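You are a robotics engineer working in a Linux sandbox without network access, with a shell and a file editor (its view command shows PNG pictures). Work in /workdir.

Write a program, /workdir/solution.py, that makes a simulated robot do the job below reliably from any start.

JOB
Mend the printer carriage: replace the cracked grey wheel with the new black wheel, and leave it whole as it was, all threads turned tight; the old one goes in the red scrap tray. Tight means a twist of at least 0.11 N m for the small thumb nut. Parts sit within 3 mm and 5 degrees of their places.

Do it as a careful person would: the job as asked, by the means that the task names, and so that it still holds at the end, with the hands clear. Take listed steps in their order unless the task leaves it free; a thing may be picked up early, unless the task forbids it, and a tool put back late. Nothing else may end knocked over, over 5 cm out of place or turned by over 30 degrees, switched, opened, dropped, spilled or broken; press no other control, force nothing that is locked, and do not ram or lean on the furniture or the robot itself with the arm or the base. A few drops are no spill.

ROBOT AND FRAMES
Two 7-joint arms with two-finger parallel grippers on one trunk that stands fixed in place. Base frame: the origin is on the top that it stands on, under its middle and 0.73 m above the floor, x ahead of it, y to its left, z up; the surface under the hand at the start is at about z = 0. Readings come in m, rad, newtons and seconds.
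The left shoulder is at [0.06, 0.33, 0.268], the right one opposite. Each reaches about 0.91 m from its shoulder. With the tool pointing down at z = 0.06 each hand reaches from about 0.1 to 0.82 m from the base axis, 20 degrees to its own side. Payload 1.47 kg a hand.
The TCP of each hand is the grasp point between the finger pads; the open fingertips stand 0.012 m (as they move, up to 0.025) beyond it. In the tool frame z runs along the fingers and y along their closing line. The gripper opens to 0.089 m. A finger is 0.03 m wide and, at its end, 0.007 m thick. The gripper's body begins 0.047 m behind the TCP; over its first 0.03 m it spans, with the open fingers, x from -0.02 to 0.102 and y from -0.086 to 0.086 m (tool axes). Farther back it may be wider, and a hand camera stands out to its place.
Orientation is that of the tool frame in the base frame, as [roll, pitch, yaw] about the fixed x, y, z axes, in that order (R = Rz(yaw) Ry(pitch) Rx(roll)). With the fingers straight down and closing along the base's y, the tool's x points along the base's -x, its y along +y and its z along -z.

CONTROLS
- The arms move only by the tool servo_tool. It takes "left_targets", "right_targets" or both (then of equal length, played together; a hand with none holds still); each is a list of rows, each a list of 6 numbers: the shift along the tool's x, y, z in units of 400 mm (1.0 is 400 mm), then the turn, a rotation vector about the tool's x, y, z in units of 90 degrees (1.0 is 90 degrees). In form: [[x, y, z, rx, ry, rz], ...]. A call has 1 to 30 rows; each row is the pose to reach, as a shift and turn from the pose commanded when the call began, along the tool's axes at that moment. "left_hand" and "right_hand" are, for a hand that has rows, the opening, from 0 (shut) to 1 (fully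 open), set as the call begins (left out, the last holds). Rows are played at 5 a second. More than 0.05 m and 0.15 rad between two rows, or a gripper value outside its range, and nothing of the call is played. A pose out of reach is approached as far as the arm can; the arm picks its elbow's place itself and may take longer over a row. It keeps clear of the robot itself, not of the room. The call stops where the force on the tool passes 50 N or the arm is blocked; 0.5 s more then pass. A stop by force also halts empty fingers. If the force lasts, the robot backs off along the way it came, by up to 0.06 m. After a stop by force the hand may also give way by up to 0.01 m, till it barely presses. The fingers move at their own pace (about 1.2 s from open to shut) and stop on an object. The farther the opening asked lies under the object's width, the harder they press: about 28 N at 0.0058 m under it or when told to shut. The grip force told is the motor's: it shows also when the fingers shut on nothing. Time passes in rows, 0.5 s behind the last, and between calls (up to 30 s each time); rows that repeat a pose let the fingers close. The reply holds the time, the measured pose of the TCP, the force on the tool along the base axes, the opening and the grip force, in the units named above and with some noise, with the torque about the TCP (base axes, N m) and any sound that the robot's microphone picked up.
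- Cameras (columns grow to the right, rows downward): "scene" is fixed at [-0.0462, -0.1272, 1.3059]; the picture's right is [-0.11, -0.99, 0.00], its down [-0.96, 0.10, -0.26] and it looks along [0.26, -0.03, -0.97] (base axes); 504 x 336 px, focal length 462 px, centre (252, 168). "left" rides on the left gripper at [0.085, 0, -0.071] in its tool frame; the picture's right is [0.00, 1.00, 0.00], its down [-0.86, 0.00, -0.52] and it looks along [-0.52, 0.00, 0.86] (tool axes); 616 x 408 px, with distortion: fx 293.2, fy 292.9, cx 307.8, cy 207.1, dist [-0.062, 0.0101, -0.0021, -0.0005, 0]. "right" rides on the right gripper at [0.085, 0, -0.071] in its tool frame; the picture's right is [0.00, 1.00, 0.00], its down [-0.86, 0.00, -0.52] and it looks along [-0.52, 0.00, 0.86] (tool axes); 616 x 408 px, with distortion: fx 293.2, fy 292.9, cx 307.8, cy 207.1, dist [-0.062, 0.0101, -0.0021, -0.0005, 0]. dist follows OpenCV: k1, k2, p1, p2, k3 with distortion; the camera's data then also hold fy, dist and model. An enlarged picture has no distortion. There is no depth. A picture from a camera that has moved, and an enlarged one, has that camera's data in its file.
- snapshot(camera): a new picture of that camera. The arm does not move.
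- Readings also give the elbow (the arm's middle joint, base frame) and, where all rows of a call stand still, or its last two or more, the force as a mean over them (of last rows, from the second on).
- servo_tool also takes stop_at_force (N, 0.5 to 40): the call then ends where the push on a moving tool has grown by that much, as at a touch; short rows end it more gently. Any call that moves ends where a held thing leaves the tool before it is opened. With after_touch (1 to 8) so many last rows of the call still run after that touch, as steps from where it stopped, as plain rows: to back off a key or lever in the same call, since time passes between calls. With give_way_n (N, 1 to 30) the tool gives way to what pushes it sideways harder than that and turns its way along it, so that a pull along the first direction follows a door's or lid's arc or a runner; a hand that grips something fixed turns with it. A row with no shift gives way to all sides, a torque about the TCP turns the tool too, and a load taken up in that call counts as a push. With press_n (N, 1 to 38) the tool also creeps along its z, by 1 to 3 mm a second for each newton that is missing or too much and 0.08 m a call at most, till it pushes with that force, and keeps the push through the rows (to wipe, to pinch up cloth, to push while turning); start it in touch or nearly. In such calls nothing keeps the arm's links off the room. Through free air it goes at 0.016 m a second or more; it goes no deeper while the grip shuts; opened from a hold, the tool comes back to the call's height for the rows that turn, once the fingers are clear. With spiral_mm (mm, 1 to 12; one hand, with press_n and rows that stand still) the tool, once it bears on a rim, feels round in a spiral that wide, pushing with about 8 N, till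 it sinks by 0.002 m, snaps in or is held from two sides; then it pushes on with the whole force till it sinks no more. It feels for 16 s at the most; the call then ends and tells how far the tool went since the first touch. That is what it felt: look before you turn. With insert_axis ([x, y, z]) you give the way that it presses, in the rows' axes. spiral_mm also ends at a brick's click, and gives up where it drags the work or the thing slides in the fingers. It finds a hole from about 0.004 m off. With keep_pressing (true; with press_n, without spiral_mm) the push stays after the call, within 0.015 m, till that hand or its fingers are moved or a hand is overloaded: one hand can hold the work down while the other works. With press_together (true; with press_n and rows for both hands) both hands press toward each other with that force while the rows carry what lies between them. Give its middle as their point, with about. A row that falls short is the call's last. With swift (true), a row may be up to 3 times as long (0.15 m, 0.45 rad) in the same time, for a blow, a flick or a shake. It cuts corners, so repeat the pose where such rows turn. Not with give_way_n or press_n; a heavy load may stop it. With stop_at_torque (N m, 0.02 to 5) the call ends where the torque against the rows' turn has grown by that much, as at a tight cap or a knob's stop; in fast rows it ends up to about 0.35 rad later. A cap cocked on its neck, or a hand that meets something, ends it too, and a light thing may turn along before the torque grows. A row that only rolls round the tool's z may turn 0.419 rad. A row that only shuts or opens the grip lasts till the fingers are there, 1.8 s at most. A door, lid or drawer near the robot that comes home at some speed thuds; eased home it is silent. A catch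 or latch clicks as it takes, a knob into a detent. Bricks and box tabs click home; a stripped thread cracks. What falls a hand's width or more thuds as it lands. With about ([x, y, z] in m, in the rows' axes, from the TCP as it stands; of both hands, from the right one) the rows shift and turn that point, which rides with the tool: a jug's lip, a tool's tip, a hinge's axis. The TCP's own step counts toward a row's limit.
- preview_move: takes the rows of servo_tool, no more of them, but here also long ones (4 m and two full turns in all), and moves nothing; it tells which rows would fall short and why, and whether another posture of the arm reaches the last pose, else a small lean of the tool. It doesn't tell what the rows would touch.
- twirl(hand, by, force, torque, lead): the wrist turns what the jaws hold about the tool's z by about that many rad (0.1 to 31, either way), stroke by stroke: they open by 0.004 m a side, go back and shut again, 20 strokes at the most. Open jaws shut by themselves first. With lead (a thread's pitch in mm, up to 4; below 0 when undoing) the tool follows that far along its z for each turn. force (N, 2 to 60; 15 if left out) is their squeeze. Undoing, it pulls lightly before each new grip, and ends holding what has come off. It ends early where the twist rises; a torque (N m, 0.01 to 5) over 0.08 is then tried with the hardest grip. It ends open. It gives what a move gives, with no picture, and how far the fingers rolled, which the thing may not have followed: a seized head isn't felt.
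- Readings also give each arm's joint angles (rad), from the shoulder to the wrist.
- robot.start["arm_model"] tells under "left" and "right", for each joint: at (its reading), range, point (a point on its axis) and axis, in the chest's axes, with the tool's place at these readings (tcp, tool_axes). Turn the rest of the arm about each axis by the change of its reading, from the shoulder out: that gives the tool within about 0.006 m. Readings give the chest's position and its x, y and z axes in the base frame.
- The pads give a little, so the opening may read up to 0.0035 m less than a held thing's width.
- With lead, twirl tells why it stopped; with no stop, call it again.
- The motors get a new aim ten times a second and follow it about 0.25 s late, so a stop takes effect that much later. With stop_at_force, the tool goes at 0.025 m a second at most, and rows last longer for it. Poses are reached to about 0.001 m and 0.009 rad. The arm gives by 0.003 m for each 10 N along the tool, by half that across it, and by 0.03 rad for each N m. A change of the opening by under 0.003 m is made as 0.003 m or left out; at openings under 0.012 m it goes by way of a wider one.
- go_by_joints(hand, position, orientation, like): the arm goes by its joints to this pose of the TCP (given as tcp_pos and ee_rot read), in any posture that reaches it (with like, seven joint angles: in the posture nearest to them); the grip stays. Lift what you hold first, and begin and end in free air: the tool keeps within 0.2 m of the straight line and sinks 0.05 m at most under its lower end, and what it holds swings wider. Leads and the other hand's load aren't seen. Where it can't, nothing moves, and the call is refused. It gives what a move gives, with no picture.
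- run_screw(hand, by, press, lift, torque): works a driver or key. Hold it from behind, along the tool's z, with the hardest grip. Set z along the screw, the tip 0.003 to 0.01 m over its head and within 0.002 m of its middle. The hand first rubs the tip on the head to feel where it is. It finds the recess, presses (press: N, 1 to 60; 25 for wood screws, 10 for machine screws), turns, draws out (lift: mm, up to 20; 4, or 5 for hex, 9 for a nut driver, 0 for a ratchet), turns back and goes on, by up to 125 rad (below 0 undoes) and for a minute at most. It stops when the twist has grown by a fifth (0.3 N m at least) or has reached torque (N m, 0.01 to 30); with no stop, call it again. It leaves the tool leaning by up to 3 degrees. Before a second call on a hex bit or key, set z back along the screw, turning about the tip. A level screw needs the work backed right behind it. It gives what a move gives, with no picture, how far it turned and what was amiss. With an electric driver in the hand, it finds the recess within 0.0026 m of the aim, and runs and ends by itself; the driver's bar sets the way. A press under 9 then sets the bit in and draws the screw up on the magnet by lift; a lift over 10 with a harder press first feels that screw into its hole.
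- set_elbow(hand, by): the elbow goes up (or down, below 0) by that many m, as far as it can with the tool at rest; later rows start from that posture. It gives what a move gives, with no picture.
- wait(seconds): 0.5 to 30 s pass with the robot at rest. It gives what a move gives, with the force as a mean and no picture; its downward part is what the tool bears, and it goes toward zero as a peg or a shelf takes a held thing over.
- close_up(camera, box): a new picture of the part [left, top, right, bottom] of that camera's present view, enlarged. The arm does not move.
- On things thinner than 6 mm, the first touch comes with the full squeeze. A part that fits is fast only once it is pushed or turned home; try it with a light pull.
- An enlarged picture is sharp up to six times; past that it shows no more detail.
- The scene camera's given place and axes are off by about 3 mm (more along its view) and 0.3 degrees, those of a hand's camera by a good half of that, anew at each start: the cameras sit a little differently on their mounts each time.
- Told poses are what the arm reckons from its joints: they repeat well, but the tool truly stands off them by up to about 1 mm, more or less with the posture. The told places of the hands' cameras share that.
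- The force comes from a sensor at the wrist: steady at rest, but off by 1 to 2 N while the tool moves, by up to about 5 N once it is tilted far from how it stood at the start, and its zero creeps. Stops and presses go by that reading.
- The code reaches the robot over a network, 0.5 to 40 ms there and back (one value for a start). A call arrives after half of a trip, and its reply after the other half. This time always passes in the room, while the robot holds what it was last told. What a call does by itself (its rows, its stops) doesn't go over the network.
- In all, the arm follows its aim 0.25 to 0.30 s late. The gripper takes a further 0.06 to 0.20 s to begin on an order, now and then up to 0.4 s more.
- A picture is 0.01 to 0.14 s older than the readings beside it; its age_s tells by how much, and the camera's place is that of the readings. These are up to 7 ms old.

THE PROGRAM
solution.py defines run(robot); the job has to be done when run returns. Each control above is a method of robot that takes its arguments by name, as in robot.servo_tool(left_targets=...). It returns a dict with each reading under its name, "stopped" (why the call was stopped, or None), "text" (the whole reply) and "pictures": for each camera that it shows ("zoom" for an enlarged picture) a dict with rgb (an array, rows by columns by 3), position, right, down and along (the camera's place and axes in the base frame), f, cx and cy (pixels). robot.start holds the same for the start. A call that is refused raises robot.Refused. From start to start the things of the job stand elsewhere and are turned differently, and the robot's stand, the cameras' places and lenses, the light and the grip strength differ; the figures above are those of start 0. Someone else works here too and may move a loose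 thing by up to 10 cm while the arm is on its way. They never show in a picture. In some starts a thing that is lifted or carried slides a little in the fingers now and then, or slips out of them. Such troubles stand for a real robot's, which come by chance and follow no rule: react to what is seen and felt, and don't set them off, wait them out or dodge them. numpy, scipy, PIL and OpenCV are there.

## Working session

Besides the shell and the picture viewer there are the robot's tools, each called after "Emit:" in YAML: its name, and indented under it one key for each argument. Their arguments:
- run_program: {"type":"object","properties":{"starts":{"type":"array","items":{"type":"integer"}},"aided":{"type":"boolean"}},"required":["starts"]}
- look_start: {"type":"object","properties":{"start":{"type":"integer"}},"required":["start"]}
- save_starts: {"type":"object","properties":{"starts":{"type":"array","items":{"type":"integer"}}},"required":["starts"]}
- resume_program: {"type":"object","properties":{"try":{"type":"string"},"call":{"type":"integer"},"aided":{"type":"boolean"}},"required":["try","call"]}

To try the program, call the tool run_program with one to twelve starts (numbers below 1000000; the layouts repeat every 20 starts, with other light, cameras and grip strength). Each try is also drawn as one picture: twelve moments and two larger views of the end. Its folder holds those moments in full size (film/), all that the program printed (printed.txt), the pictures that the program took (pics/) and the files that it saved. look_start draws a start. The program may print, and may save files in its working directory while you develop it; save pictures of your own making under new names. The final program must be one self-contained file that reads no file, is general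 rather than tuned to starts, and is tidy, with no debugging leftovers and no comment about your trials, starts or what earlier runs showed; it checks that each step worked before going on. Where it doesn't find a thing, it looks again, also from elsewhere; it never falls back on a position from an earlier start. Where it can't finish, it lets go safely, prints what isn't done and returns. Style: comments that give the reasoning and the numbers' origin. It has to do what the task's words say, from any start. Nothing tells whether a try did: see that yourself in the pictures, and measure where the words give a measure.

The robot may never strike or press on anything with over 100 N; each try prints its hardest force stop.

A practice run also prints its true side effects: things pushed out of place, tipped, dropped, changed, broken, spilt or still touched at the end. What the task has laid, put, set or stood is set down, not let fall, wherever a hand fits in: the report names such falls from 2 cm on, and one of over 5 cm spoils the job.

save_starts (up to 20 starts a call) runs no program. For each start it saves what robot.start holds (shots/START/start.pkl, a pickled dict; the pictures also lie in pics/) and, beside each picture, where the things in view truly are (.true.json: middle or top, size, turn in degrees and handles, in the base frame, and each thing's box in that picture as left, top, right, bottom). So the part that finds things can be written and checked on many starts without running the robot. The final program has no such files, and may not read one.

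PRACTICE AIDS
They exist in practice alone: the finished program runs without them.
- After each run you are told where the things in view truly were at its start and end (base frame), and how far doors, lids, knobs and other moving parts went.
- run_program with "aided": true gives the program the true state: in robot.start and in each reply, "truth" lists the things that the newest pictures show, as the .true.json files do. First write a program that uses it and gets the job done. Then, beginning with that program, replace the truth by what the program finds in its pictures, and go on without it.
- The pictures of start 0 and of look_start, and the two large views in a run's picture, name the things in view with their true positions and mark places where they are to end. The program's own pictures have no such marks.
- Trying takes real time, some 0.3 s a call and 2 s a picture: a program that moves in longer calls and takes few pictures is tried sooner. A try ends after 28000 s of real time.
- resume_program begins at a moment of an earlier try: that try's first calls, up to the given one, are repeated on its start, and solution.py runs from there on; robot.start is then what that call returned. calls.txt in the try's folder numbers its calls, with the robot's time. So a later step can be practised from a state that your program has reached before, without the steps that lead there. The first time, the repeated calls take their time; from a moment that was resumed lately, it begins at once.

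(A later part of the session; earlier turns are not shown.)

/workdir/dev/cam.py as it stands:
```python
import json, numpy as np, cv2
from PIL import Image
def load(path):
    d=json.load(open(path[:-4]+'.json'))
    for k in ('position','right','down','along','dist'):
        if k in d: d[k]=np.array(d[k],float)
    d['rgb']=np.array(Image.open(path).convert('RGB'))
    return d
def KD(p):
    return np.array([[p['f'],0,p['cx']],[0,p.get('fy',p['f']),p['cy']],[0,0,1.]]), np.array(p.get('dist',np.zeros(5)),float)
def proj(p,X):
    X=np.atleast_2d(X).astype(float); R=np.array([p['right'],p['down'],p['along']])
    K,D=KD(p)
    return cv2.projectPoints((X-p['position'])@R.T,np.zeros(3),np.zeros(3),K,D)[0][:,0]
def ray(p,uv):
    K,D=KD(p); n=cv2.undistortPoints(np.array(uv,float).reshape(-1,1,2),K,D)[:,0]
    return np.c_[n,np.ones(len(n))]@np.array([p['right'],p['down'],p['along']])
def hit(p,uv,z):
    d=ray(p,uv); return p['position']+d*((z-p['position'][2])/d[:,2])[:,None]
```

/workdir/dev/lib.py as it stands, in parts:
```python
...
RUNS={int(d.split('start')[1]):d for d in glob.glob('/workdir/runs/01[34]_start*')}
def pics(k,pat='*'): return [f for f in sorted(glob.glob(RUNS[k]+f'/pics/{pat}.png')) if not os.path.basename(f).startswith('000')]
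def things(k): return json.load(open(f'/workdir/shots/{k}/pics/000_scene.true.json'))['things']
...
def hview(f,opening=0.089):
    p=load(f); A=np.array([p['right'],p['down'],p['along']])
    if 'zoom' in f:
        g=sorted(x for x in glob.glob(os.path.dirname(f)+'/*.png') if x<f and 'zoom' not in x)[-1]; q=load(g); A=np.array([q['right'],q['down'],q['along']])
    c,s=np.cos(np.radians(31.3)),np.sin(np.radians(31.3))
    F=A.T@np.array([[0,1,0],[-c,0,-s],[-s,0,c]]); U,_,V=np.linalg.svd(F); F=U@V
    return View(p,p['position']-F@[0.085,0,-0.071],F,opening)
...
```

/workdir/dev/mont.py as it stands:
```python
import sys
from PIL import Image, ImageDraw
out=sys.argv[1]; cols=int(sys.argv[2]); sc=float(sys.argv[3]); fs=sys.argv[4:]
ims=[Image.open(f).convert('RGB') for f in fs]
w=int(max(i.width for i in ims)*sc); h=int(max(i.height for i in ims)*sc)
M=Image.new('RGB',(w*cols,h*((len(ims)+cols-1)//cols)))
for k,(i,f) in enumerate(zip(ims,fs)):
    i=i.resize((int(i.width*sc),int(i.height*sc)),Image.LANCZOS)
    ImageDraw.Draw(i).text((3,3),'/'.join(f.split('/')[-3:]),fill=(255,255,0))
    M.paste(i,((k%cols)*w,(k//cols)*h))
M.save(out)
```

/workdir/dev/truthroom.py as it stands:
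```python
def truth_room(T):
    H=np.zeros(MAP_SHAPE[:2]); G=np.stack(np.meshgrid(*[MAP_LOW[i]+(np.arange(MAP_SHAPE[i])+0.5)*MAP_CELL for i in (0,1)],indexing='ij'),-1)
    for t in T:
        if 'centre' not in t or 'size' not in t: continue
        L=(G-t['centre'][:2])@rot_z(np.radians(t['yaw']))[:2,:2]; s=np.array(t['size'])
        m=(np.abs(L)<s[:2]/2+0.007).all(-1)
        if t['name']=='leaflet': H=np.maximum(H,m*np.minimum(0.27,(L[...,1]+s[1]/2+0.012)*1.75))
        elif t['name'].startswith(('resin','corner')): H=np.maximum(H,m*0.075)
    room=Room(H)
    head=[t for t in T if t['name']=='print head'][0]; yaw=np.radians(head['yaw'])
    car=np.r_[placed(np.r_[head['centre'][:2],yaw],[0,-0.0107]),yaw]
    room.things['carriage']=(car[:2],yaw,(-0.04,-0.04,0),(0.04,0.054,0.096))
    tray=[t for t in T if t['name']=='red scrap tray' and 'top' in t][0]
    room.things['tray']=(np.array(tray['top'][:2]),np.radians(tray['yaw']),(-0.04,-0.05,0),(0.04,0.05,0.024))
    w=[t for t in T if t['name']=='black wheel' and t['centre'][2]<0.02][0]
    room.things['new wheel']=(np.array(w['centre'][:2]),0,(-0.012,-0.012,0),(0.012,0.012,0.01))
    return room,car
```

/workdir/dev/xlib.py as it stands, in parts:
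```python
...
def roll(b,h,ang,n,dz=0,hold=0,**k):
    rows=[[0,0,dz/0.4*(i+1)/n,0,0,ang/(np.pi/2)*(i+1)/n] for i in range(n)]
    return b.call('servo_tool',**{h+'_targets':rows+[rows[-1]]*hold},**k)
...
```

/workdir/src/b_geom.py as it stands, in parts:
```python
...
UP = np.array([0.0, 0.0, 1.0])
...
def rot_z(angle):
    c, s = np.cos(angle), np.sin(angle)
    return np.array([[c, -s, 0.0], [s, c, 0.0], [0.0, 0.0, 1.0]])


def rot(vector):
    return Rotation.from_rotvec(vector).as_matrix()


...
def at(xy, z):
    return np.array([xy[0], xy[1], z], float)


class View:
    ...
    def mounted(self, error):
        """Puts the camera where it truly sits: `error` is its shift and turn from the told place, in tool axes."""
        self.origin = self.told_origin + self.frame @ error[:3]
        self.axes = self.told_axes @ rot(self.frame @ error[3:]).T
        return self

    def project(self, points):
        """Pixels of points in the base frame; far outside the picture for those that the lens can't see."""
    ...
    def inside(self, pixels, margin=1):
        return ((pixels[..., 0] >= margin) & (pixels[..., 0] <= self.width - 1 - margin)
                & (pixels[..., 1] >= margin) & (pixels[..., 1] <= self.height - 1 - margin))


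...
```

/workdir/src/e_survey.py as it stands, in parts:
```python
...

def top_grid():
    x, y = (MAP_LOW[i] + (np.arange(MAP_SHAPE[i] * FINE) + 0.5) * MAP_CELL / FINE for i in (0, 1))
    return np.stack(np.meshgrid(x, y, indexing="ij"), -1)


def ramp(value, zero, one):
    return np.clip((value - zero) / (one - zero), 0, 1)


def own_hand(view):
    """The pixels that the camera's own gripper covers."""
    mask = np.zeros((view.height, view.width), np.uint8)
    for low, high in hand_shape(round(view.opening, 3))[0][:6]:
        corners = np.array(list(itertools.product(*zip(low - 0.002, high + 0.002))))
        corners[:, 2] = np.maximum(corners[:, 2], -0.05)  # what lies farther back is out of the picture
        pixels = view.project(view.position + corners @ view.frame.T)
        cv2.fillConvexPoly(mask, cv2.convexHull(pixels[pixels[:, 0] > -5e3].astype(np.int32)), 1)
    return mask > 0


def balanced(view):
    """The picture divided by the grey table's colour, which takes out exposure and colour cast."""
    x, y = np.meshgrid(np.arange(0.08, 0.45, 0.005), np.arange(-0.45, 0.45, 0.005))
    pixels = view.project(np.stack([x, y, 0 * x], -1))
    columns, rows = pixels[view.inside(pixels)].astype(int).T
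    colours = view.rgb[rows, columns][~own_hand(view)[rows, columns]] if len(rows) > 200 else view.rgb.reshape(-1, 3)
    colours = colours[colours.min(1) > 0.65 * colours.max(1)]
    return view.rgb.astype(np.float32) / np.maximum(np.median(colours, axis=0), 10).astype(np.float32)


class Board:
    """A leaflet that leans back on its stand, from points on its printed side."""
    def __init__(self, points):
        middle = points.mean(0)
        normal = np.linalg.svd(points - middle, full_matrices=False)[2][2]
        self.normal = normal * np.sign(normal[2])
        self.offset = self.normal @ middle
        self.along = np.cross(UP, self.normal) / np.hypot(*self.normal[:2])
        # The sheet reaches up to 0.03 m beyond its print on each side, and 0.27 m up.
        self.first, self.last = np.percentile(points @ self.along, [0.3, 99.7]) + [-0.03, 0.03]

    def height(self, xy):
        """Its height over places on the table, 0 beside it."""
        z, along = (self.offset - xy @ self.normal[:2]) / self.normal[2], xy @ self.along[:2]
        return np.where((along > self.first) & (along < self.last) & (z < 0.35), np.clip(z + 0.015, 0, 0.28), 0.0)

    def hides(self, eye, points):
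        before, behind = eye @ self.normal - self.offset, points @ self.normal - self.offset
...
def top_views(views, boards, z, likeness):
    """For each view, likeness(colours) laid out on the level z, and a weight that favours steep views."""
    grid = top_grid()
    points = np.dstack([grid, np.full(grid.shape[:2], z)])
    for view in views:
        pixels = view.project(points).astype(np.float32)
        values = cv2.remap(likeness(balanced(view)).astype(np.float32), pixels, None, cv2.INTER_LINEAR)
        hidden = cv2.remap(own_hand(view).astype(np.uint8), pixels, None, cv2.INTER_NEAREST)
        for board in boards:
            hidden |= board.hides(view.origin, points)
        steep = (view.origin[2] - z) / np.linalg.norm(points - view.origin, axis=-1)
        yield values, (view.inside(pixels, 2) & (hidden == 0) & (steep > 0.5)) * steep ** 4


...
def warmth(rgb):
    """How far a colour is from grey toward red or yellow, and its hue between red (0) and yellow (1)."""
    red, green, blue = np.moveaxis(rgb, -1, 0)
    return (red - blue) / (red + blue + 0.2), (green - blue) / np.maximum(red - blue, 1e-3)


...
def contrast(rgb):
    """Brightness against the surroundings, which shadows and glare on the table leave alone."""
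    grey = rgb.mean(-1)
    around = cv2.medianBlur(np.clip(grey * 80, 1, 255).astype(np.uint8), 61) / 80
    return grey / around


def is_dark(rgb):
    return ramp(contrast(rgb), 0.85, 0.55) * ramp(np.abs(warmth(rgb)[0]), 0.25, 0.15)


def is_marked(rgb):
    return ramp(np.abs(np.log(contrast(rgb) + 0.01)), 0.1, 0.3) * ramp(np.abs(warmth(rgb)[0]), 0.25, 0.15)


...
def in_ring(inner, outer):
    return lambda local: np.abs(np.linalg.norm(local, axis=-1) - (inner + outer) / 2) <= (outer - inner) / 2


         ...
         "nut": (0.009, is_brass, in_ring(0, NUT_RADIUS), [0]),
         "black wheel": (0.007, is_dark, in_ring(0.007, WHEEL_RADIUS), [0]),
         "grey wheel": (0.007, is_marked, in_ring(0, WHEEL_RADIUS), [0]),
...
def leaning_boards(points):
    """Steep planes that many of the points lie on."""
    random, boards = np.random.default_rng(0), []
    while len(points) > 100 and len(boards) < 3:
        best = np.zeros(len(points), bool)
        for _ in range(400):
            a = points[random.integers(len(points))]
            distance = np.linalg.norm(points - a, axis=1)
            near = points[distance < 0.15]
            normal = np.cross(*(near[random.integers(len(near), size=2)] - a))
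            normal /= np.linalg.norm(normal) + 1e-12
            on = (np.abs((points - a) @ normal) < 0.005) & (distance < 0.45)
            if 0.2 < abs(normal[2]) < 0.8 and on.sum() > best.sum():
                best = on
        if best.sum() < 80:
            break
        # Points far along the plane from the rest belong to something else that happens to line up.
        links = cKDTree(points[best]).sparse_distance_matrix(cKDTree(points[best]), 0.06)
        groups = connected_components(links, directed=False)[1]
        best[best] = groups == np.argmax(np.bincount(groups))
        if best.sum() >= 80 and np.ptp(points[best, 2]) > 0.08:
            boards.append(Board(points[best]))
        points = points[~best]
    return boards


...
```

View /tmp/m.png

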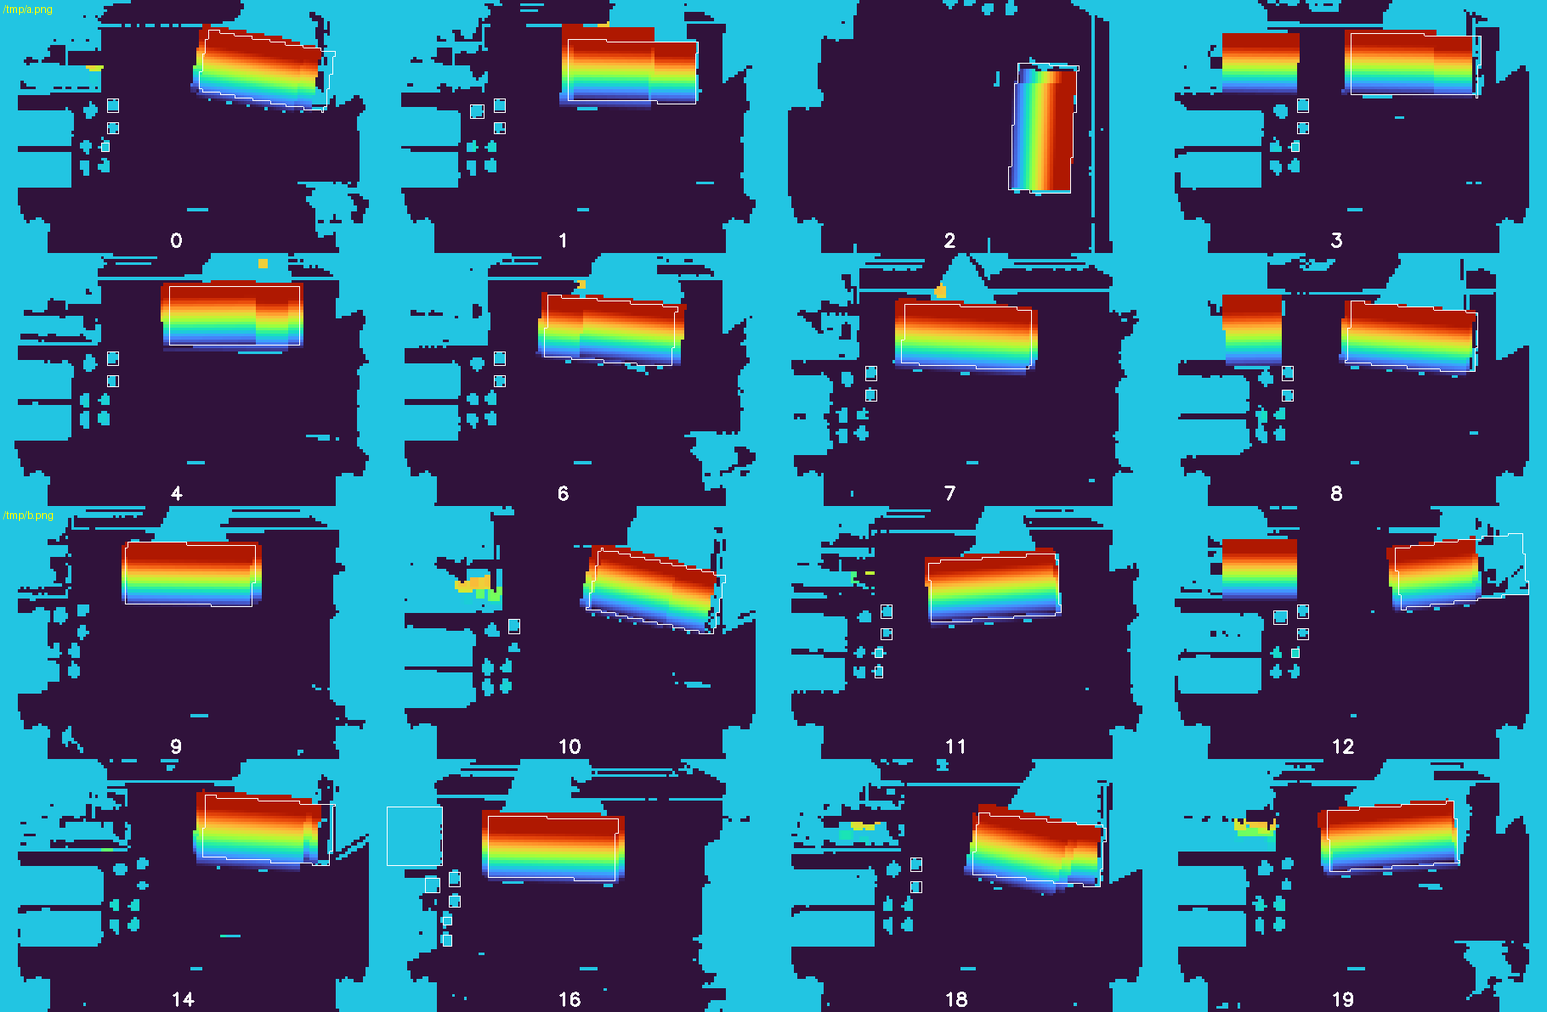

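```bash
cd /workdir; python - <<'EOF'
s=open('src/e_survey.py').read()
s=s.replace('def own_hand(view):','@functools.lru_cache(16)\ndef own_hand(view):').replace('def balanced(view):','@functools.lru_cache(16)\ndef balanced(view):').replace('def top_grid():','@functools.lru_cache(1)\ndef top_grid():')
s=s.replace('''            boards.append(Board(points[best]))
        points = points[~best]
''','''            boards.append(Board(points[best]))
            best |= (np.abs(points @ boards[-1].normal - boards[-1].offset) < 0.03) & (boards[-1].height(points[:, :2]) > 0)
        points = points[~best]
''')
s=s.replace("while len(points) > 100 and len(boards) < 3:","while len(points) > 50 and len(boards) < 3:").replace("if best.sum() < 80:","if best.sum() < 40:").replace("best.sum() >= 80 and","best.sum() >= 40 and")
s=s.replace('''+ [-0.03, 0.03]
''','''+ [-0.03, 0.03]
        # It is 0.42 m wide; if less was seen, the rest lies outward, beyond the pictures.
        missing = max(0.0, 0.45 - (self.last - self.first))
        if self.first + self.last > 0:
            self.last += missing
        else:
            self.first -= missing
''')
s=s.replace('''    for board in boards:
        points = points[np.abs(points @ board.normal''','''    bare = ~ndimage.binary_opening(~bare, np.ones((2, 2)))  # slivers are shadows' edges
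    for board in boards:
        points = points[np.abs(points @ board.normal''')
s=s.replace('''def is_dark(rgb):
    return ramp(contrast(rgb), 0.85, 0.55) * ramp(np.abs(warmth(rgb)[0]), 0.25, 0.15)''','''def is_colourless(rgb):
    smooth = cv2.GaussianBlur(rgb, (0, 0), 1.0)
    return ramp(np.ptp(smooth, axis=-1) / (smooth.mean(-1) + 0.4), 0.35, 0.22)


def is_dark(rgb):
    return ramp(contrast(rgb), 0.9, 0.6) * is_colourless(rgb)''')
s=s.replace("0.1, 0.3) * ramp(np.abs(warmth(rgb)[0]), 0.25, 0.15)","0.1, 0.3) * is_colourless(rgb)")
s=s.replace('in_ring(0.007, WHEEL_RADIUS)','in_ring(0.008, WHEEL_RADIUS)')
open('src/e_survey.py','w').write(s)
EOF
cat > src/f_fit.py <<'EOF'

# ----------------------------------------------------------------------------
# Close looks: outlines of the parts fitted to the edges in an enlarged picture
# ----------------------------------------------------------------------------

FAINT_EDGE = 3.0  # grey levels a pixel; the grain makes about 1


def circle(xy, z, radius):
    """An outline is an array of points, each with the direction of the edge there."""
    turn = np.linspace(0, 2 * np.pi, max(20, int(5000 * radius)), endpoint=False)
    outward = np.c_[np.cos(turn), np.sin(turn), 0 * turn]
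    return np.stack([at(xy, z) + radius * outward, np.cross(UP, outward)], 1)


def polygon(corners, z):
    edges = []
    for a, b in zip(corners, np.roll(corners, -1, 0)):
        length = np.linalg.norm(b - a)
        edges += [(at(a + (b - a) * k / length, z), at((b - a) / length, 0))
                  for k in np.arange(0.002, length - 0.0015, 0.0015)]
    return np.array(edges)


class Model:
    """An outline in a thing's own frame, with upright cylinders (xy, radius, foot, top) that can hide parts of it."""

    def __init__(self, outlines, cylinders=()):
        self.outline, self.cylinders = np.concatenate(outlines), cylinders
        low, high = self.outline[:, 0].min(0), self.outline[:, 0].max(0)
        self.middle = (low + high) / 2

    def seen(self, view, pose):
        """The part of the outline that the view can show, for the pose (x, y, z, lean x, lean y, yaw)."""
        points = self.outline[:, 0]
        to_eye = (view.origin - pose[:3]) @ turned(pose) - points
        free = np.ones(len(points), bool)
        for xy, radius, foot, top in self.cylinders:
            for z in np.linspace(foot, top, 4):
                share = (z - points[:, 2]) / to_eye[:, 2]
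                passing = points[:, :2] + to_eye[:, :2] * share[:, None]
                free &= (z < points[:, 2] + 0.003) | (np.linalg.norm(passing - xy, axis=1) > radius + 0.0005)
        return self.outline[free & view.inside(view.project(pose[:3] + points @ turned(pose).T), 4)]


def turned(pose):
    return rot([pose[3], pose[4], 0.0]) @ rot_z(pose[5])


def upright_pose(xy, z=0.0, yaw=0.0):
    return np.array([xy[0], xy[1], z, 0.0, 0.0, yaw])


def drawn(view, outline, pose):
    """The outline's pixels and its normals in the picture."""
    points, directions = pose[:3] + outline[:, 0] @ turned(pose).T, outline[:, 1] @ turned(pose).T
    pixels = view.project(points)
    along = view.project(points + 1e-4 * directions) - pixels
    return pixels, along[:, ::-1] * [1, -1] / np.maximum(np.linalg.norm(along, axis=1), 1e-9)[:, None]


@functools.lru_cache(8)
def gradients(view):
    """Per colour; the square root lifts the edges of the dark parts."""
    lifted = cv2.GaussianBlur(np.sqrt(view.rgb.astype(np.float32) * 255 + 800), (0, 0), 1.3)
    return cv2.Sobel(lifted, -1, 1, 0, scale=0.125), cv2.Sobel(lifted, -1, 0, 1, scale=0.125)


def edge_strength(view, pixels, normals):
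    """How much more the colour changes across the outline than along it. Pixels: tries by points by 2."""
    gx, gy = (cv2.remap(g, pixels.astype(np.float32), None, cv2.INTER_LINEAR) for g in gradients(view))
    nx, ny = normals[:, :1], normals[:, 1:]
    return np.sqrt(np.maximum(((gx * nx + gy * ny) ** 2 - (gx * ny - gy * nx) ** 2).sum(-1), 0))


def search(view, model, pose, reach, turn):
    """The best of all poses up to `reach` away and `turn` round, in steps of three pixels."""
    outline = model.seen(view, pose)
    if len(outline) < 10:
        return pose
    outline = outline[::max(1, len(outline) // 130)]
    middle = pose[:3] + turned(pose) @ model.middle
    step = 3 * np.linalg.norm(middle - view.origin) / view.focal[0]
    ticks = np.arange(-np.ceil(reach / step), np.ceil(reach / step) + 1) * step
    shifts = np.array([(x, y, 0.0) for x in ticks for y in ticks])[:30000]
    best = (-1.0, pose)
    for yaw in np.linspace(-turn, turn, 2 * int(np.ceil(turn * 0.02 / step)) + 1):
        trial = pose + [0, 0, 0, 0, 0, yaw]
        trial[:3] = middle - turned(trial) @ model.middle
        points = trial[:3] + outline[:, 0] @ turned(trial).T
        strength = edge_strength(view, view.project(points + shifts[:, None]), drawn(view, outline, trial)[1])
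        scores = (strength / (strength + FAINT_EDGE)).mean(1)
        if scores.max() > best[0]:
            best = (scores.max(), trial + np.r_[shifts[np.argmax(scores)], 0, 0, 0])
    return best[1]


def nearest_edges(view, outline, pose, span):
    """For each point of the outline: the edge up to `span` pixels across it, the normal, and a weight."""
    pixels, normals = drawn(view, outline, pose)
    offsets = np.arange(-span, span + 0.1, 0.5)
    strength = edge_strength(view, pixels + offsets[:, None, None] * normals, normals)
    peak = (strength[1:-1] >= strength[:-2]) & (strength[1:-1] > strength[2:])
    rating = peak * strength[1:-1] / (strength[1:-1] + FAINT_EDGE) * np.exp(-(offsets[1:-1, None] / span) ** 2)
    k, i = np.argmax(rating, 0) + 1, np.arange(len(pixels))
    before, top, after = strength[k - 1, i], strength[k, i], strength[k + 1, i]
    offset = offsets[k] + 0.25 * np.clip((after - before) / np.maximum(2 * top - before - after, 1e-6), -1, 1)
    return pixels + offset[:, None] * normals, normals, (rating.max(0) > 0) * ramp(top, 0.5 * FAINT_EDGE, 2 * FAINT_EDGE)


def misfit(view, outline, pose, edges):
    """Pixels between outline and edges. Those beyond a pixel or so count ever less: they belong to something else."""
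    found, normals, weights = edges
    off = ((view.project(pose[:3] + outline[:, 0] @ turned(pose).T) - found) * normals).sum(1)
    return np.sqrt(weights) * np.sign(off) * np.sqrt(np.log1p(off ** 2))


def fit(view, model, pose, free, reach=0.0, turn=0.0):
    """The pose that fits the picture, and the share of the outline that then lies on edges.

    `free` says how far each of the six numbers may be expected to stray; 0 keeps it.
    """
    pose = search(view, model, pose, reach, turn) if reach else np.array(pose, float)
    guess, loose = pose.copy(), np.flatnonzero(free)
    spread = np.eye(6)[loose] * free
    for span in (7, 4, 3):
        outline = model.seen(view, pose)
        if len(outline) < 10:
            return pose, 0.0
        edges = nearest_edges(view, outline, pose, span)
        # Neighbouring points err together, so ten of them count as one reading good to a pixel.
        steps = least_squares(lambda x: np.r_[0.3 * misfit(view, outline, guess + x @ spread, edges), x],
                              (pose - guess)[loose] / np.array(free)[loose], diff_step=None, max_nfev=20).x
        pose = guess + steps @ spread
    found, _, weights = nearest_edges(view, outline, pose, 3)
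    close = np.linalg.norm(found - drawn(view, outline, pose)[0], axis=1) < 1.6
    return pose, float((close & (weights > 0.3)).sum() / max(len(outline), 0.4 * len(model.outline)))


def calibrate(views, model, poses):
    """The camera's error on its mount, from one thing seen at several rolls of the wrist; and that thing's pose.

    A thing that stands still seems to go round with the wrist by just that error.
    """
    outlines = [model.seen(view, pose) for view, pose in zip(views, poses)]
    edges = [nearest_edges(view, outline, pose, 3) for view, outline, pose in zip(views, outlines, poses)]
    guess = np.mean(poses, axis=0) * [1, 1, 0, 0, 0, 1]
    # The mounts are good to 0.002 m and 0.2 degrees, and the table is at z = 0 within the arm's 0.001 m.
    spread = np.r_[[0.002] * 3, [0.0035] * 3, 0.01, 0.01, 0.001, 0.004, 0.004, 0.1]

    def residuals(x):
        error, pose = (x * spread)[:6], guess + (x * spread)[6:]
        return np.concatenate([x] + [0.3 * misfit(v.mounted(error), o, pose, e) for v, o, e in zip(views, outlines, edges)])

    def offsets(x):
        error, pose = (x * spread)[:6], guess + (x * spread)[6:]
        return np.concatenate([x] + [0.1 * e[2] * ((drawn(v.mounted(error), o, pose)[0] - e[0]) * e[1]).sum(1)
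                                     for v, o, e in zip(views, outlines, edges)])

    steps = least_squares(residuals, least_squares(offsets, np.zeros(12)).x).x * spread
    return steps[:6], guess + steps[6:]


def nut_outlines(xy, foot):
    return [circle(xy, foot + NUT_HEIGHT, NUT_RADIUS), circle(xy, foot + NUT_HEIGHT, 0.00365)]


def whole_carriage():
    nuts = [(xy, NUT_RADIUS, NUT_SEAT, NUT_SEAT + NUT_HEIGHT) for xy in STUDS]
    return Model([polygon(PLATE_OUTLINE, PLATE_SEAT + PLATE_HEIGHT)] + [o for xy in STUDS for o in nut_outlines(xy, NUT_SEAT)], nuts)
EOF
cat > dev/t4.py <<'EOF'
exec(open('/workdir/dev/lib.py').read()); exec(open('/workdir/dev/truthroom.py').read())
np.set_printoptions(precision=2,suppress=True,linewidth=200)
M=whole_carriage(); rs=np.random.default_rng(0); res={}
for k in sorted(RUNS):
    room,car=truth_room(things(k)); V=[hview(f) for f in pics(k,'*zoom')[:4]]; t=time.time()
    F=[fit(v,M,upright_pose(car[:2]+rs.uniform(-0.005,0.005,2),0,car[2]+rs.uniform(-0.08,0.08)),[0.01,0.01,0.003,0,0,0.1],0.008,0.12) for v in V]
    e,p=calibrate(V,M,[f[0] for f in F])
    G=[fit(v.mounted(e),M,p,[0.01,0.01,0,0,0,0.1]) for v in V]
    print(k,np.array([f[1] for f in F]),'err',e*1000,'pose',(p-upright_pose(car[:2],0,car[2]))*1000,'spread',np.std([g[0][:2] for g in G],0)*1000,round(time.time()-t,1))
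    res[k]=(e,p)
pickle.dump(res,open('/tmp/cal.pkl','wb'))
EOF
python dev/t4.py
```

```text
0 [0.64 0.61 0.56 0.53] err [ 1.78 -1.1  -0.76 -1.68  1.15  0.35] pose [-0.81  0.67 -0.15 -1.33  0.47 -9.19] spread [0.19 0.15] 2.2
1 [0.6  0.53 0.56 0.56] err [-2.04  0.84  0.4  -1.78 -0.96 -0.27] pose [-0.02  1.26  0.12  0.91  1.43 -6.66] spread [0.28 0.27] 2.2
2 [0.53 0.61 0.49 0.62] err [-0.57  0.96  0.65 -2.45 -0.33 -0.15] pose [-0.63 -0.06  0.21  1.82 -1.16 -4.79] spread [0.36 0.26] 3.0
3 [0.55 0.51 0.64 0.59] err [ 0.22 -1.6  -0.32 -1.32  0.18  0.41] pose [ 1.18 -1.32 -0.07  1.6   0.83  1.22] spread [0.15 0.16] 1.6
4 [0.71 0.63 0.6  0.51] err [-1.11 -0.31 -0.7   2.63  0.83  0.09] pose [-1.32 -0.33 -0.28 -2.16  1.64 -1.19] spread [0.23 0.35] 1.7
6 [0.64 0.55 0.56 0.56] err [-0.95  1.93 -2.05 -0.15  1.96 -0.41] pose [-0.99 -0.17 -0.51  0.71  2.71  0.85] spread [0.06 0.23] 1.8
7 [0.63 0.64 0.64 0.56] err [ 1.36  0.14  0.43 -1.37  1.54 -0.05] pose [ 0.    0.08  0.06 -0.23  0.17  0.91] spread [0.19 0.24] 1.9
8 [0.58 0.58 0.54 0.6 ] err [-0.13 -0.57 -0.85 -3.56  2.71  0.21] pose [ 1.05  0.92 -0.28 -1.06  1.16  9.35] spread [0.18 0.29] 2.2
9 [0.51 0.59 0.59 0.6 ] err [-1.16  2.57 -1.22 -0.16 -3.07 -0.64] pose [-0.45  1.84 -0.33  3.21 -0.52 -1.07] spread [0.12 0.18] 3.1
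10 [0.57 0.52 0.59 0.63] err [ 0.35  1.13 -0.74 -0.61  1.17 -0.32] pose [ 1.64 -0.55 -0.21  1.64 -0.11 -5.19] spread [0.24 0.07] 2.8
11 [0.53 0.49 0.61 0.59] err [-1.6   2.61  0.62 -1.66  0.03 -0.65] pose [ 0.65 -1.37  0.17 -1.    3.02  4.49] spread [0.05 0.18] 2.8
12 [0.62 0.53 0.48 0.54] err [ 0.55  1.13 -0.71 -2.42  2.05 -0.26] pose [ 1.69 -0.55 -0.18 -1.27  1.58  4.13] spread [0.11 0.22] 2.9
14 [0.53 0.53 0.64 0.52] err [ 0.1   0.84  0.05  0.69 -1.01 -0.25] pose [ 1.88  0.99 -0.04 -1.44  0.88 -0.61] spread [0.15 0.16] 2.5
16 [0.5  0.51 0.51 0.58] err [-1.32 -1.05  0.4   2.18 -0.77  0.2 ] pose [ 0.33 -0.84  0.08  2.43  1.41  0.84] spread [0.33 0.27] 2.7
18 [0.64 0.5  0.62 0.56] err [ 0.76 -0.28  1.31  0.42  0.71  0.06] pose [ 0.37  0.32  0.33 -1.48  4.19  5.85] spread [0.14 0.24] 1.9
19 [0.59 0.65 0.55 0.54] err [ 0.38  0.7   1.82 -2.99 -0.47 -0.11] pose [-0.58 -1.53  0.37  0.57  4.37  9.36] spread [0.24 0.25] 2.5
```

```bash
cd /workdir; cat > dev/t5.py <<'EOF'
exec(open('/workdir/dev/lib.py').read())
np.set_printoptions(precision=2,suppress=True,linewidth=200)
res=pickle.load(open('/tmp/cal.pkl','rb')); M=whole_carriage(); out=[]
VS=[]
for k,(e,p) in res.items():
    for f in pics(k,'*zoom')[:4]:
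        v=hview(f).mounted(e); VS.append((v,fit(v,M,p,[0.01,0.01,0,0,0,0.1])[0]))
xs=np.arange(-0.046,0.046,0.00015); ys=np.arange(-0.02,0.062,0.00015); X,Y=np.meshgrid(xs,ys)
for z in (0.0905,0.076,0.046):
    acc=0;n=1e-3
    for v,p in VS:
        U=v.project(p[:3]+np.stack([X,Y,X*0+z],-1)@turned(p).T).astype(np.float32)
        gx,gy=gradients(v); g=np.sqrt((gx**2+gy**2).sum(-1)); g=g/(g+4)
        acc=acc+cv2.remap(g,U,None,cv2.INTER_LINEAR); n=n+v.inside(U)
    A=acc/n; out.append(np.clip(A*330,0,255).astype(np.uint8))
    def peaks(c,prof):
        i=np.flatnonzero((prof==ndimage.maximum_filter1d(prof,5))&(prof>0.3)); return [(round(float(c[j])*1000,2),round(float(prof[j]),2)) for j in i]
    if z>0.09:
        for s in STUDS:
            r=np.hypot(X-s[0],Y-s[1]); rr=np.arange(0.0005,0.013,0.00005); print('nut',peaks(rr,np.array([A[np.abs(r-q)<0.00008].mean() for q in rr])))
    elif z>0.07:
        print('stem x',peaks(xs,A[(ys>0.016)&(ys<0.026)].mean(0)),'bar y',peaks(ys,A[:,(np.abs(xs)>0.0105)&(np.abs(xs)<0.015)].mean(1)))
        print('stem end',peaks(ys,A[:,np.abs(xs)<0.008].mean(1))[:2],'bar ends',peaks(xs,A[(ys>0.034)&(ys<0.05)].mean(0)))
    else: print('deck x',peaks(xs,A[(ys>-0.008)&(ys<0.02)].mean(0)),'y',peaks(ys,A[:,(np.abs(xs)>0.02)&(np.abs(xs)<0.038)].mean(1)))
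W=[]
for k in (0,1,2,3,4,7,9,11):
    W.append(cv2.resize(load(pics(k,'*zoom')[4])['rgb'][90:320,193:423],None,fx=1,fy=1))
top=np.hstack(out); top=np.dstack([top]*3); bot=np.hstack(W); Mi=np.zeros((top.shape[0]+230,max(top.shape[1],bot.shape[1]),3),np.uint8); Mi[:top.shape[0],:top.shape[1]]=top; Mi[top.shape[0]:,:bot.shape[1]]=bot
Image.fromarray(Mi).save('/tmp/m.png')
EOF
python dev/t5.py; python dev/mont.py /tmp/n.png 3 0.8 runs/011_start0/pics/12[123]_*.png
```

```text
nut [(0.5, 0.78), (2.75, 0.77), (10.95, 0.62)]
nut [(0.6, 0.77), (2.7, 0.79), (3.3, 0.78), (10.75, 0.78)]
nut [(0.5, 0.74), (0.75, 0.72), (0.9, 0.72), (2.6, 0.79), (2.75, 0.79), (10.7, 0.78)]
stem x [(-21.1, 0.34), (-19.0, 0.36), (-11.95, 0.39), (-8.65, 0.8), (8.6, 0.83), (11.6, 0.45), (14.45, 0.35), (19.4, 0.34), (20.45, 0.35), (23.0, 0.33), (26.3, 0.33), (28.25, 0.31)] bar y [(-19.4, 0.36), (-16.25, 0.32), (-15.5, 0.32), (-14.15, 0.31), (-13.25, 0.31), (-12.5, 0.31), (-11.15, 0.3), (-5.15, 0.41), (-2.0, 0.44), (0.85, 0.42), (3.55, 0.41), (4.6, 0.41), (5.95, 0.42), (12.85, 0.39), (23.95, 0.39), (25.15, 0.39), (28.9, 0.5), (33.7, 0.81), (41.65, 0.37), (43.15, 0.37), (44.8, 0.38), (50.95, 0.76), (52.6, 0.46), (55.0, 0.32), (56.05, 0.31)]
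stem end [(-20.0, 0.34), (-19.55, 0.34)] bar ends [(-38.8, 0.49), (-37.45, 0.56), (-31.9, 0.34), (-26.2, 0.47), (-20.2, 0.52), (20.15, 0.51), (23.15, 0.45), (24.95, 0.46), (26.6, 0.46), (37.4, 0.55), (39.2, 0.51)]
deck x [(-39.55, 0.71), (-8.05, 0.44), (-5.65, 0.48), (-2.95, 0.47), (-0.25, 0.54), (5.75, 0.51), (9.65, 0.43), (19.1, 0.3), (39.35, 0.73)] y [(-9.65, 0.69), (33.7, 0.48), (36.25, 0.52), (40.0, 0.48), (43.0, 0.51), (46.15, 0.58), (53.05, 0.55)]
```

View /tmp/m.png

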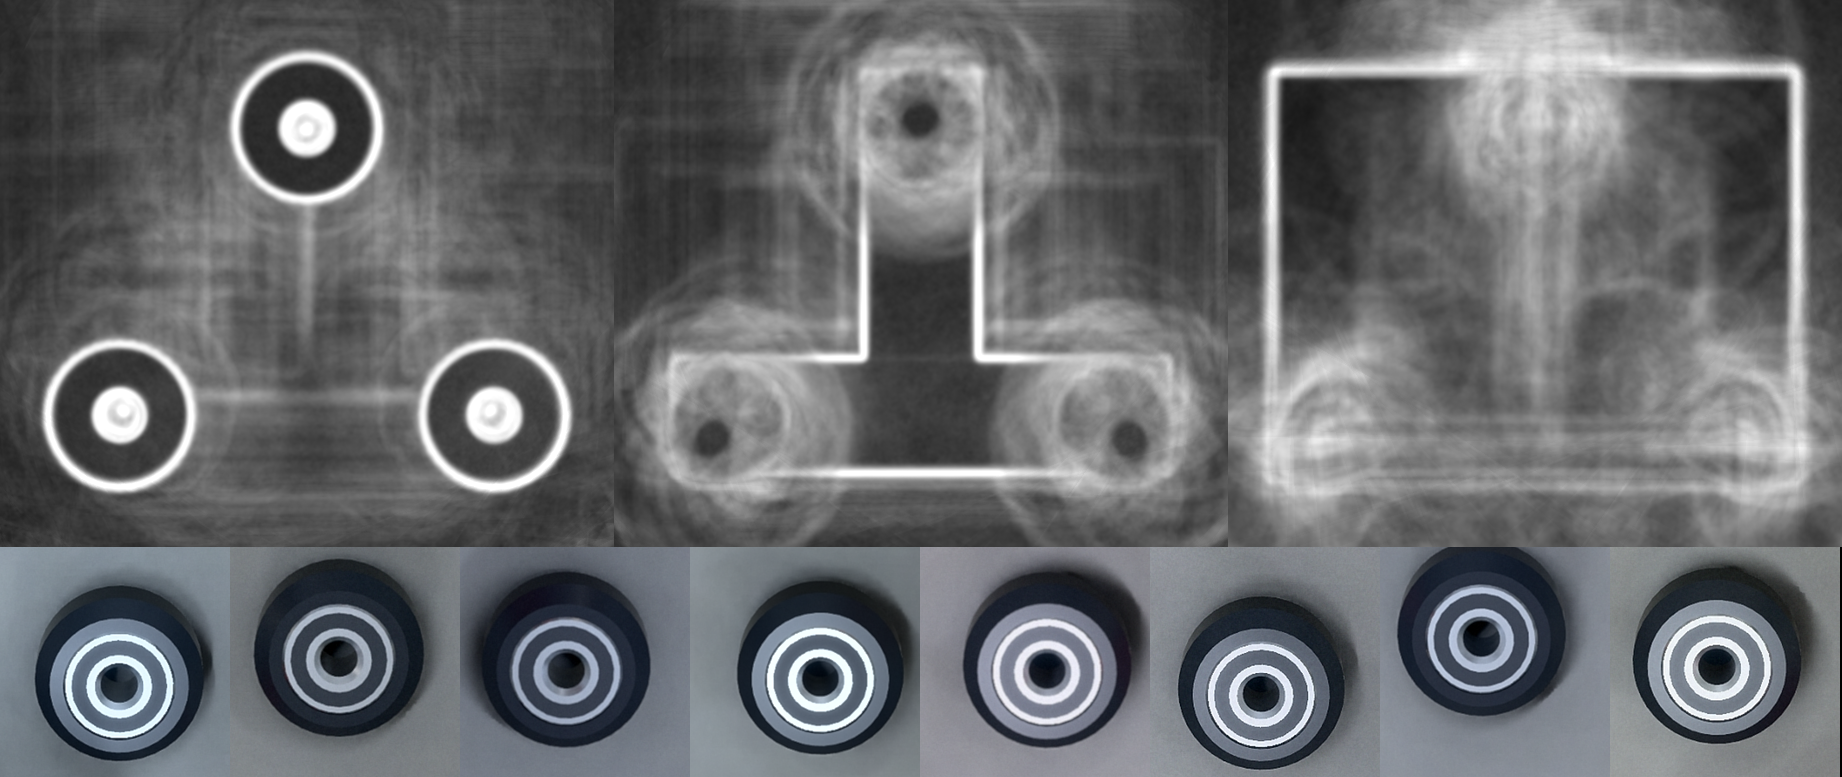

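View /tmp/n.png

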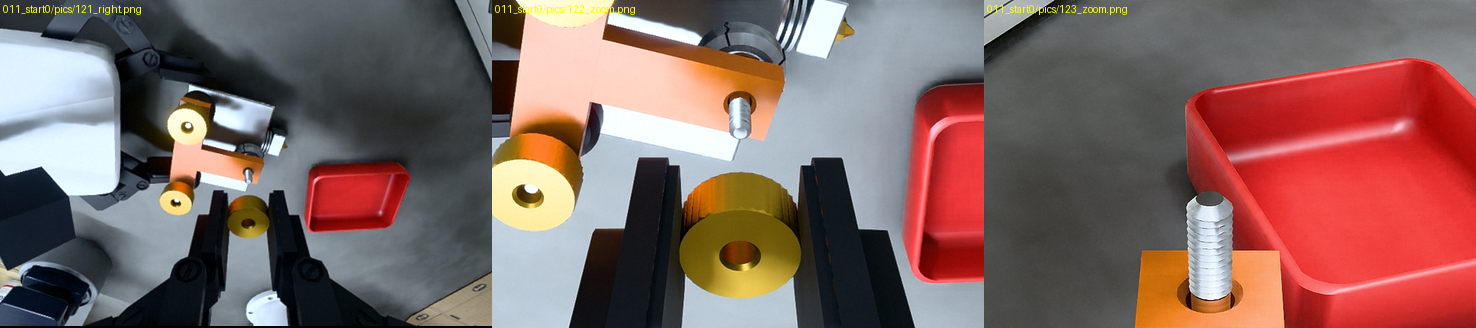

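```bash
cd /workdir; cat > dev/t6.py <<'EOF'
exec(open('/workdir/dev/lib.py').read())
np.set_printoptions(precision=3,suppress=True,linewidth=200)
D=[]
for k in range(20):
    T=things(k); N=np.array([t['centre'][:2] for t in T if t['name']=='small thumb nut'])
    if len(N)==3: D.append((np.linalg.norm(N[1]-N[2])/2,np.linalg.norm(N[0]-N[1:].mean(0))))
print(np.mean(D,0)*1000,np.std(D,0)*1000/4)
a,b=np.mean(D,0)
res=pickle.load(open('/tmp/cal.pkl','rb'))
def model(d):
    S=np.array([[0,0],[-d[0],d[1]],[d[0],d[1]]]); w,e1,e2=d[4:7]
    P=np.array([[-w,-e1],[w,-e1],[w,d[1]-w],[d[0]+e2,d[1]-w],[d[0]+e2,d[1]+w],[-d[0]-e2,d[1]+w],[-d[0]-e2,d[1]-w],[-w,d[1]-w]])
    O=[]
    for (p,q),n in zip(zip(P,np.roll(P,-1,0)),(10,26,16,10,46,10,16,26)):
        O.append(np.array([(at(p+(q-p)*t,d[7]),at((q-p)/np.linalg.norm(q-p),0)) for t in np.linspace(0.07,0.93,n)]))
    t=np.linspace(0,2*np.pi,50,endpoint=False); u=np.c_[np.cos(t),np.sin(t),0*t]
    for s in S:
        for r in d[2:4]: O.append(np.stack([at(s,0.0905)+r*u,np.cross(UP,u)],1))
    return Model(O,[(s,0.011,0.0765,0.0905) for s in S])
d=np.array([a,b,0.0108,0.0037,0.0087,0.009,0.009,0.076])
V={k:[hview(f).mounted(res[k][0]) for f in pics(k,'*zoom')[:4]] for k in res}
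for it in range(3):
    M=model(d); obs=[]; sup=[]
    for k in res:
        for v in V[k]:
            p,s=fit(v,M,res[k][1],[0.01,0.01,0.003,0,0,0.1]); sup.append(s)
            o=M.seen(v,p); idx=[np.flatnonzero((M.outline==x).all((1,2)))[0] for x in o]
            obs.append((v,p,idx,nearest_edges(v,o,p,3)))
    def f(x):
        dd=d+np.r_[x[0],-x[0]*a/b,x[1:]]*1e-3; O=model(dd).outline
        return np.concatenate([misfit(v,O[i],p,e) for v,p,i,e in obs])
    x=least_squares(f,np.zeros(7)).x; d=d+np.r_[x[0],-x[0]*a/b,x[1:]]*1e-3
    print(d*1000,np.mean(sup),np.min(sup),'z',np.mean([o[1][2] for o in obs])*1000)
# wheel rings
Wm=Model([circle([0,0],0.01,r) for r in (0.0047,0.007,0.008)]); prof=0; rr=np.arange(0.002,0.013,0.00005); t=np.linspace(0,2*np.pi,90); zs=[]
for k in res:
    v=hview(pics(k,'*zoom')[4]).mounted(res[k][0]); w=[t for t in things(k) if t['name']=='black wheel' and t['centre'][2]<0.02][0]['centre']
    p,s=fit(v,Wm,upright_pose(w),[0.01,0.01,0,0,0,0],0.008); zs.append((round(s,2),*((p[:2]-w[:2])*1000).round(1)))
    U=v.project(np.stack([p[0]+rr[:,None]*np.cos(t),p[1]+rr[:,None]*np.sin(t),0*t+0*rr[:,None]+0.01],-1)).astype(np.float32)
    g=cv2.remap(v.rgb.mean(-1).astype(np.float32),U,None,cv2.INTER_LINEAR).mean(1); prof=prof+np.abs(np.gradient(g))
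print(np.array(zs).T); i=np.flatnonzero(prof==ndimage.maximum_filter1d(prof,7)); print([(round(float(rr[j])*1000,2),int(prof[j])) for j in i])
EOF
python dev/t6.py
```

```text
[27.972 43.104] [0.046 0.066]
[28.026 43.069 10.689  3.652  8.598  8.532  9.136 75.857] 0.9143730090864435 0.8071979434447301 z -0.08755035407482625
[28.036 43.062 10.671  3.647  8.579  8.494  9.092 75.812] 0.9259815807434393 0.8505154639175257 z 0.0812946774433602
[28.039 43.06  10.669  3.646  8.577  8.492  9.081 75.801] 0.9251875986773966 0.8505154639175257 z 0.10742164385042802
[[ 0.72  0.42  0.51  0.67  0.62  0.66  0.65  0.65  0.5   0.68  0.69  0.64  0.53  0.65  0.59  0.53]
 [-0.7  -0.1  -0.1  -0.1  -0.5  -0.8  -1.    1.2  -2.1   0.9   1.1   0.8   1.2  -0.5  -0.1  -0.5 ]
 [ 0.3   0.2  -0.1  -0.8  -0.8  -0.   -0.8   1.1   2.   -0.1  -1.   -0.8   1.   -0.7   0.7  -1.2 ]]
[(2.2, 95), (3.55, 131), (4.65, 182), (6.75, 178), (7.55, 183), (9.8, 100), (11.0, 45)]
```

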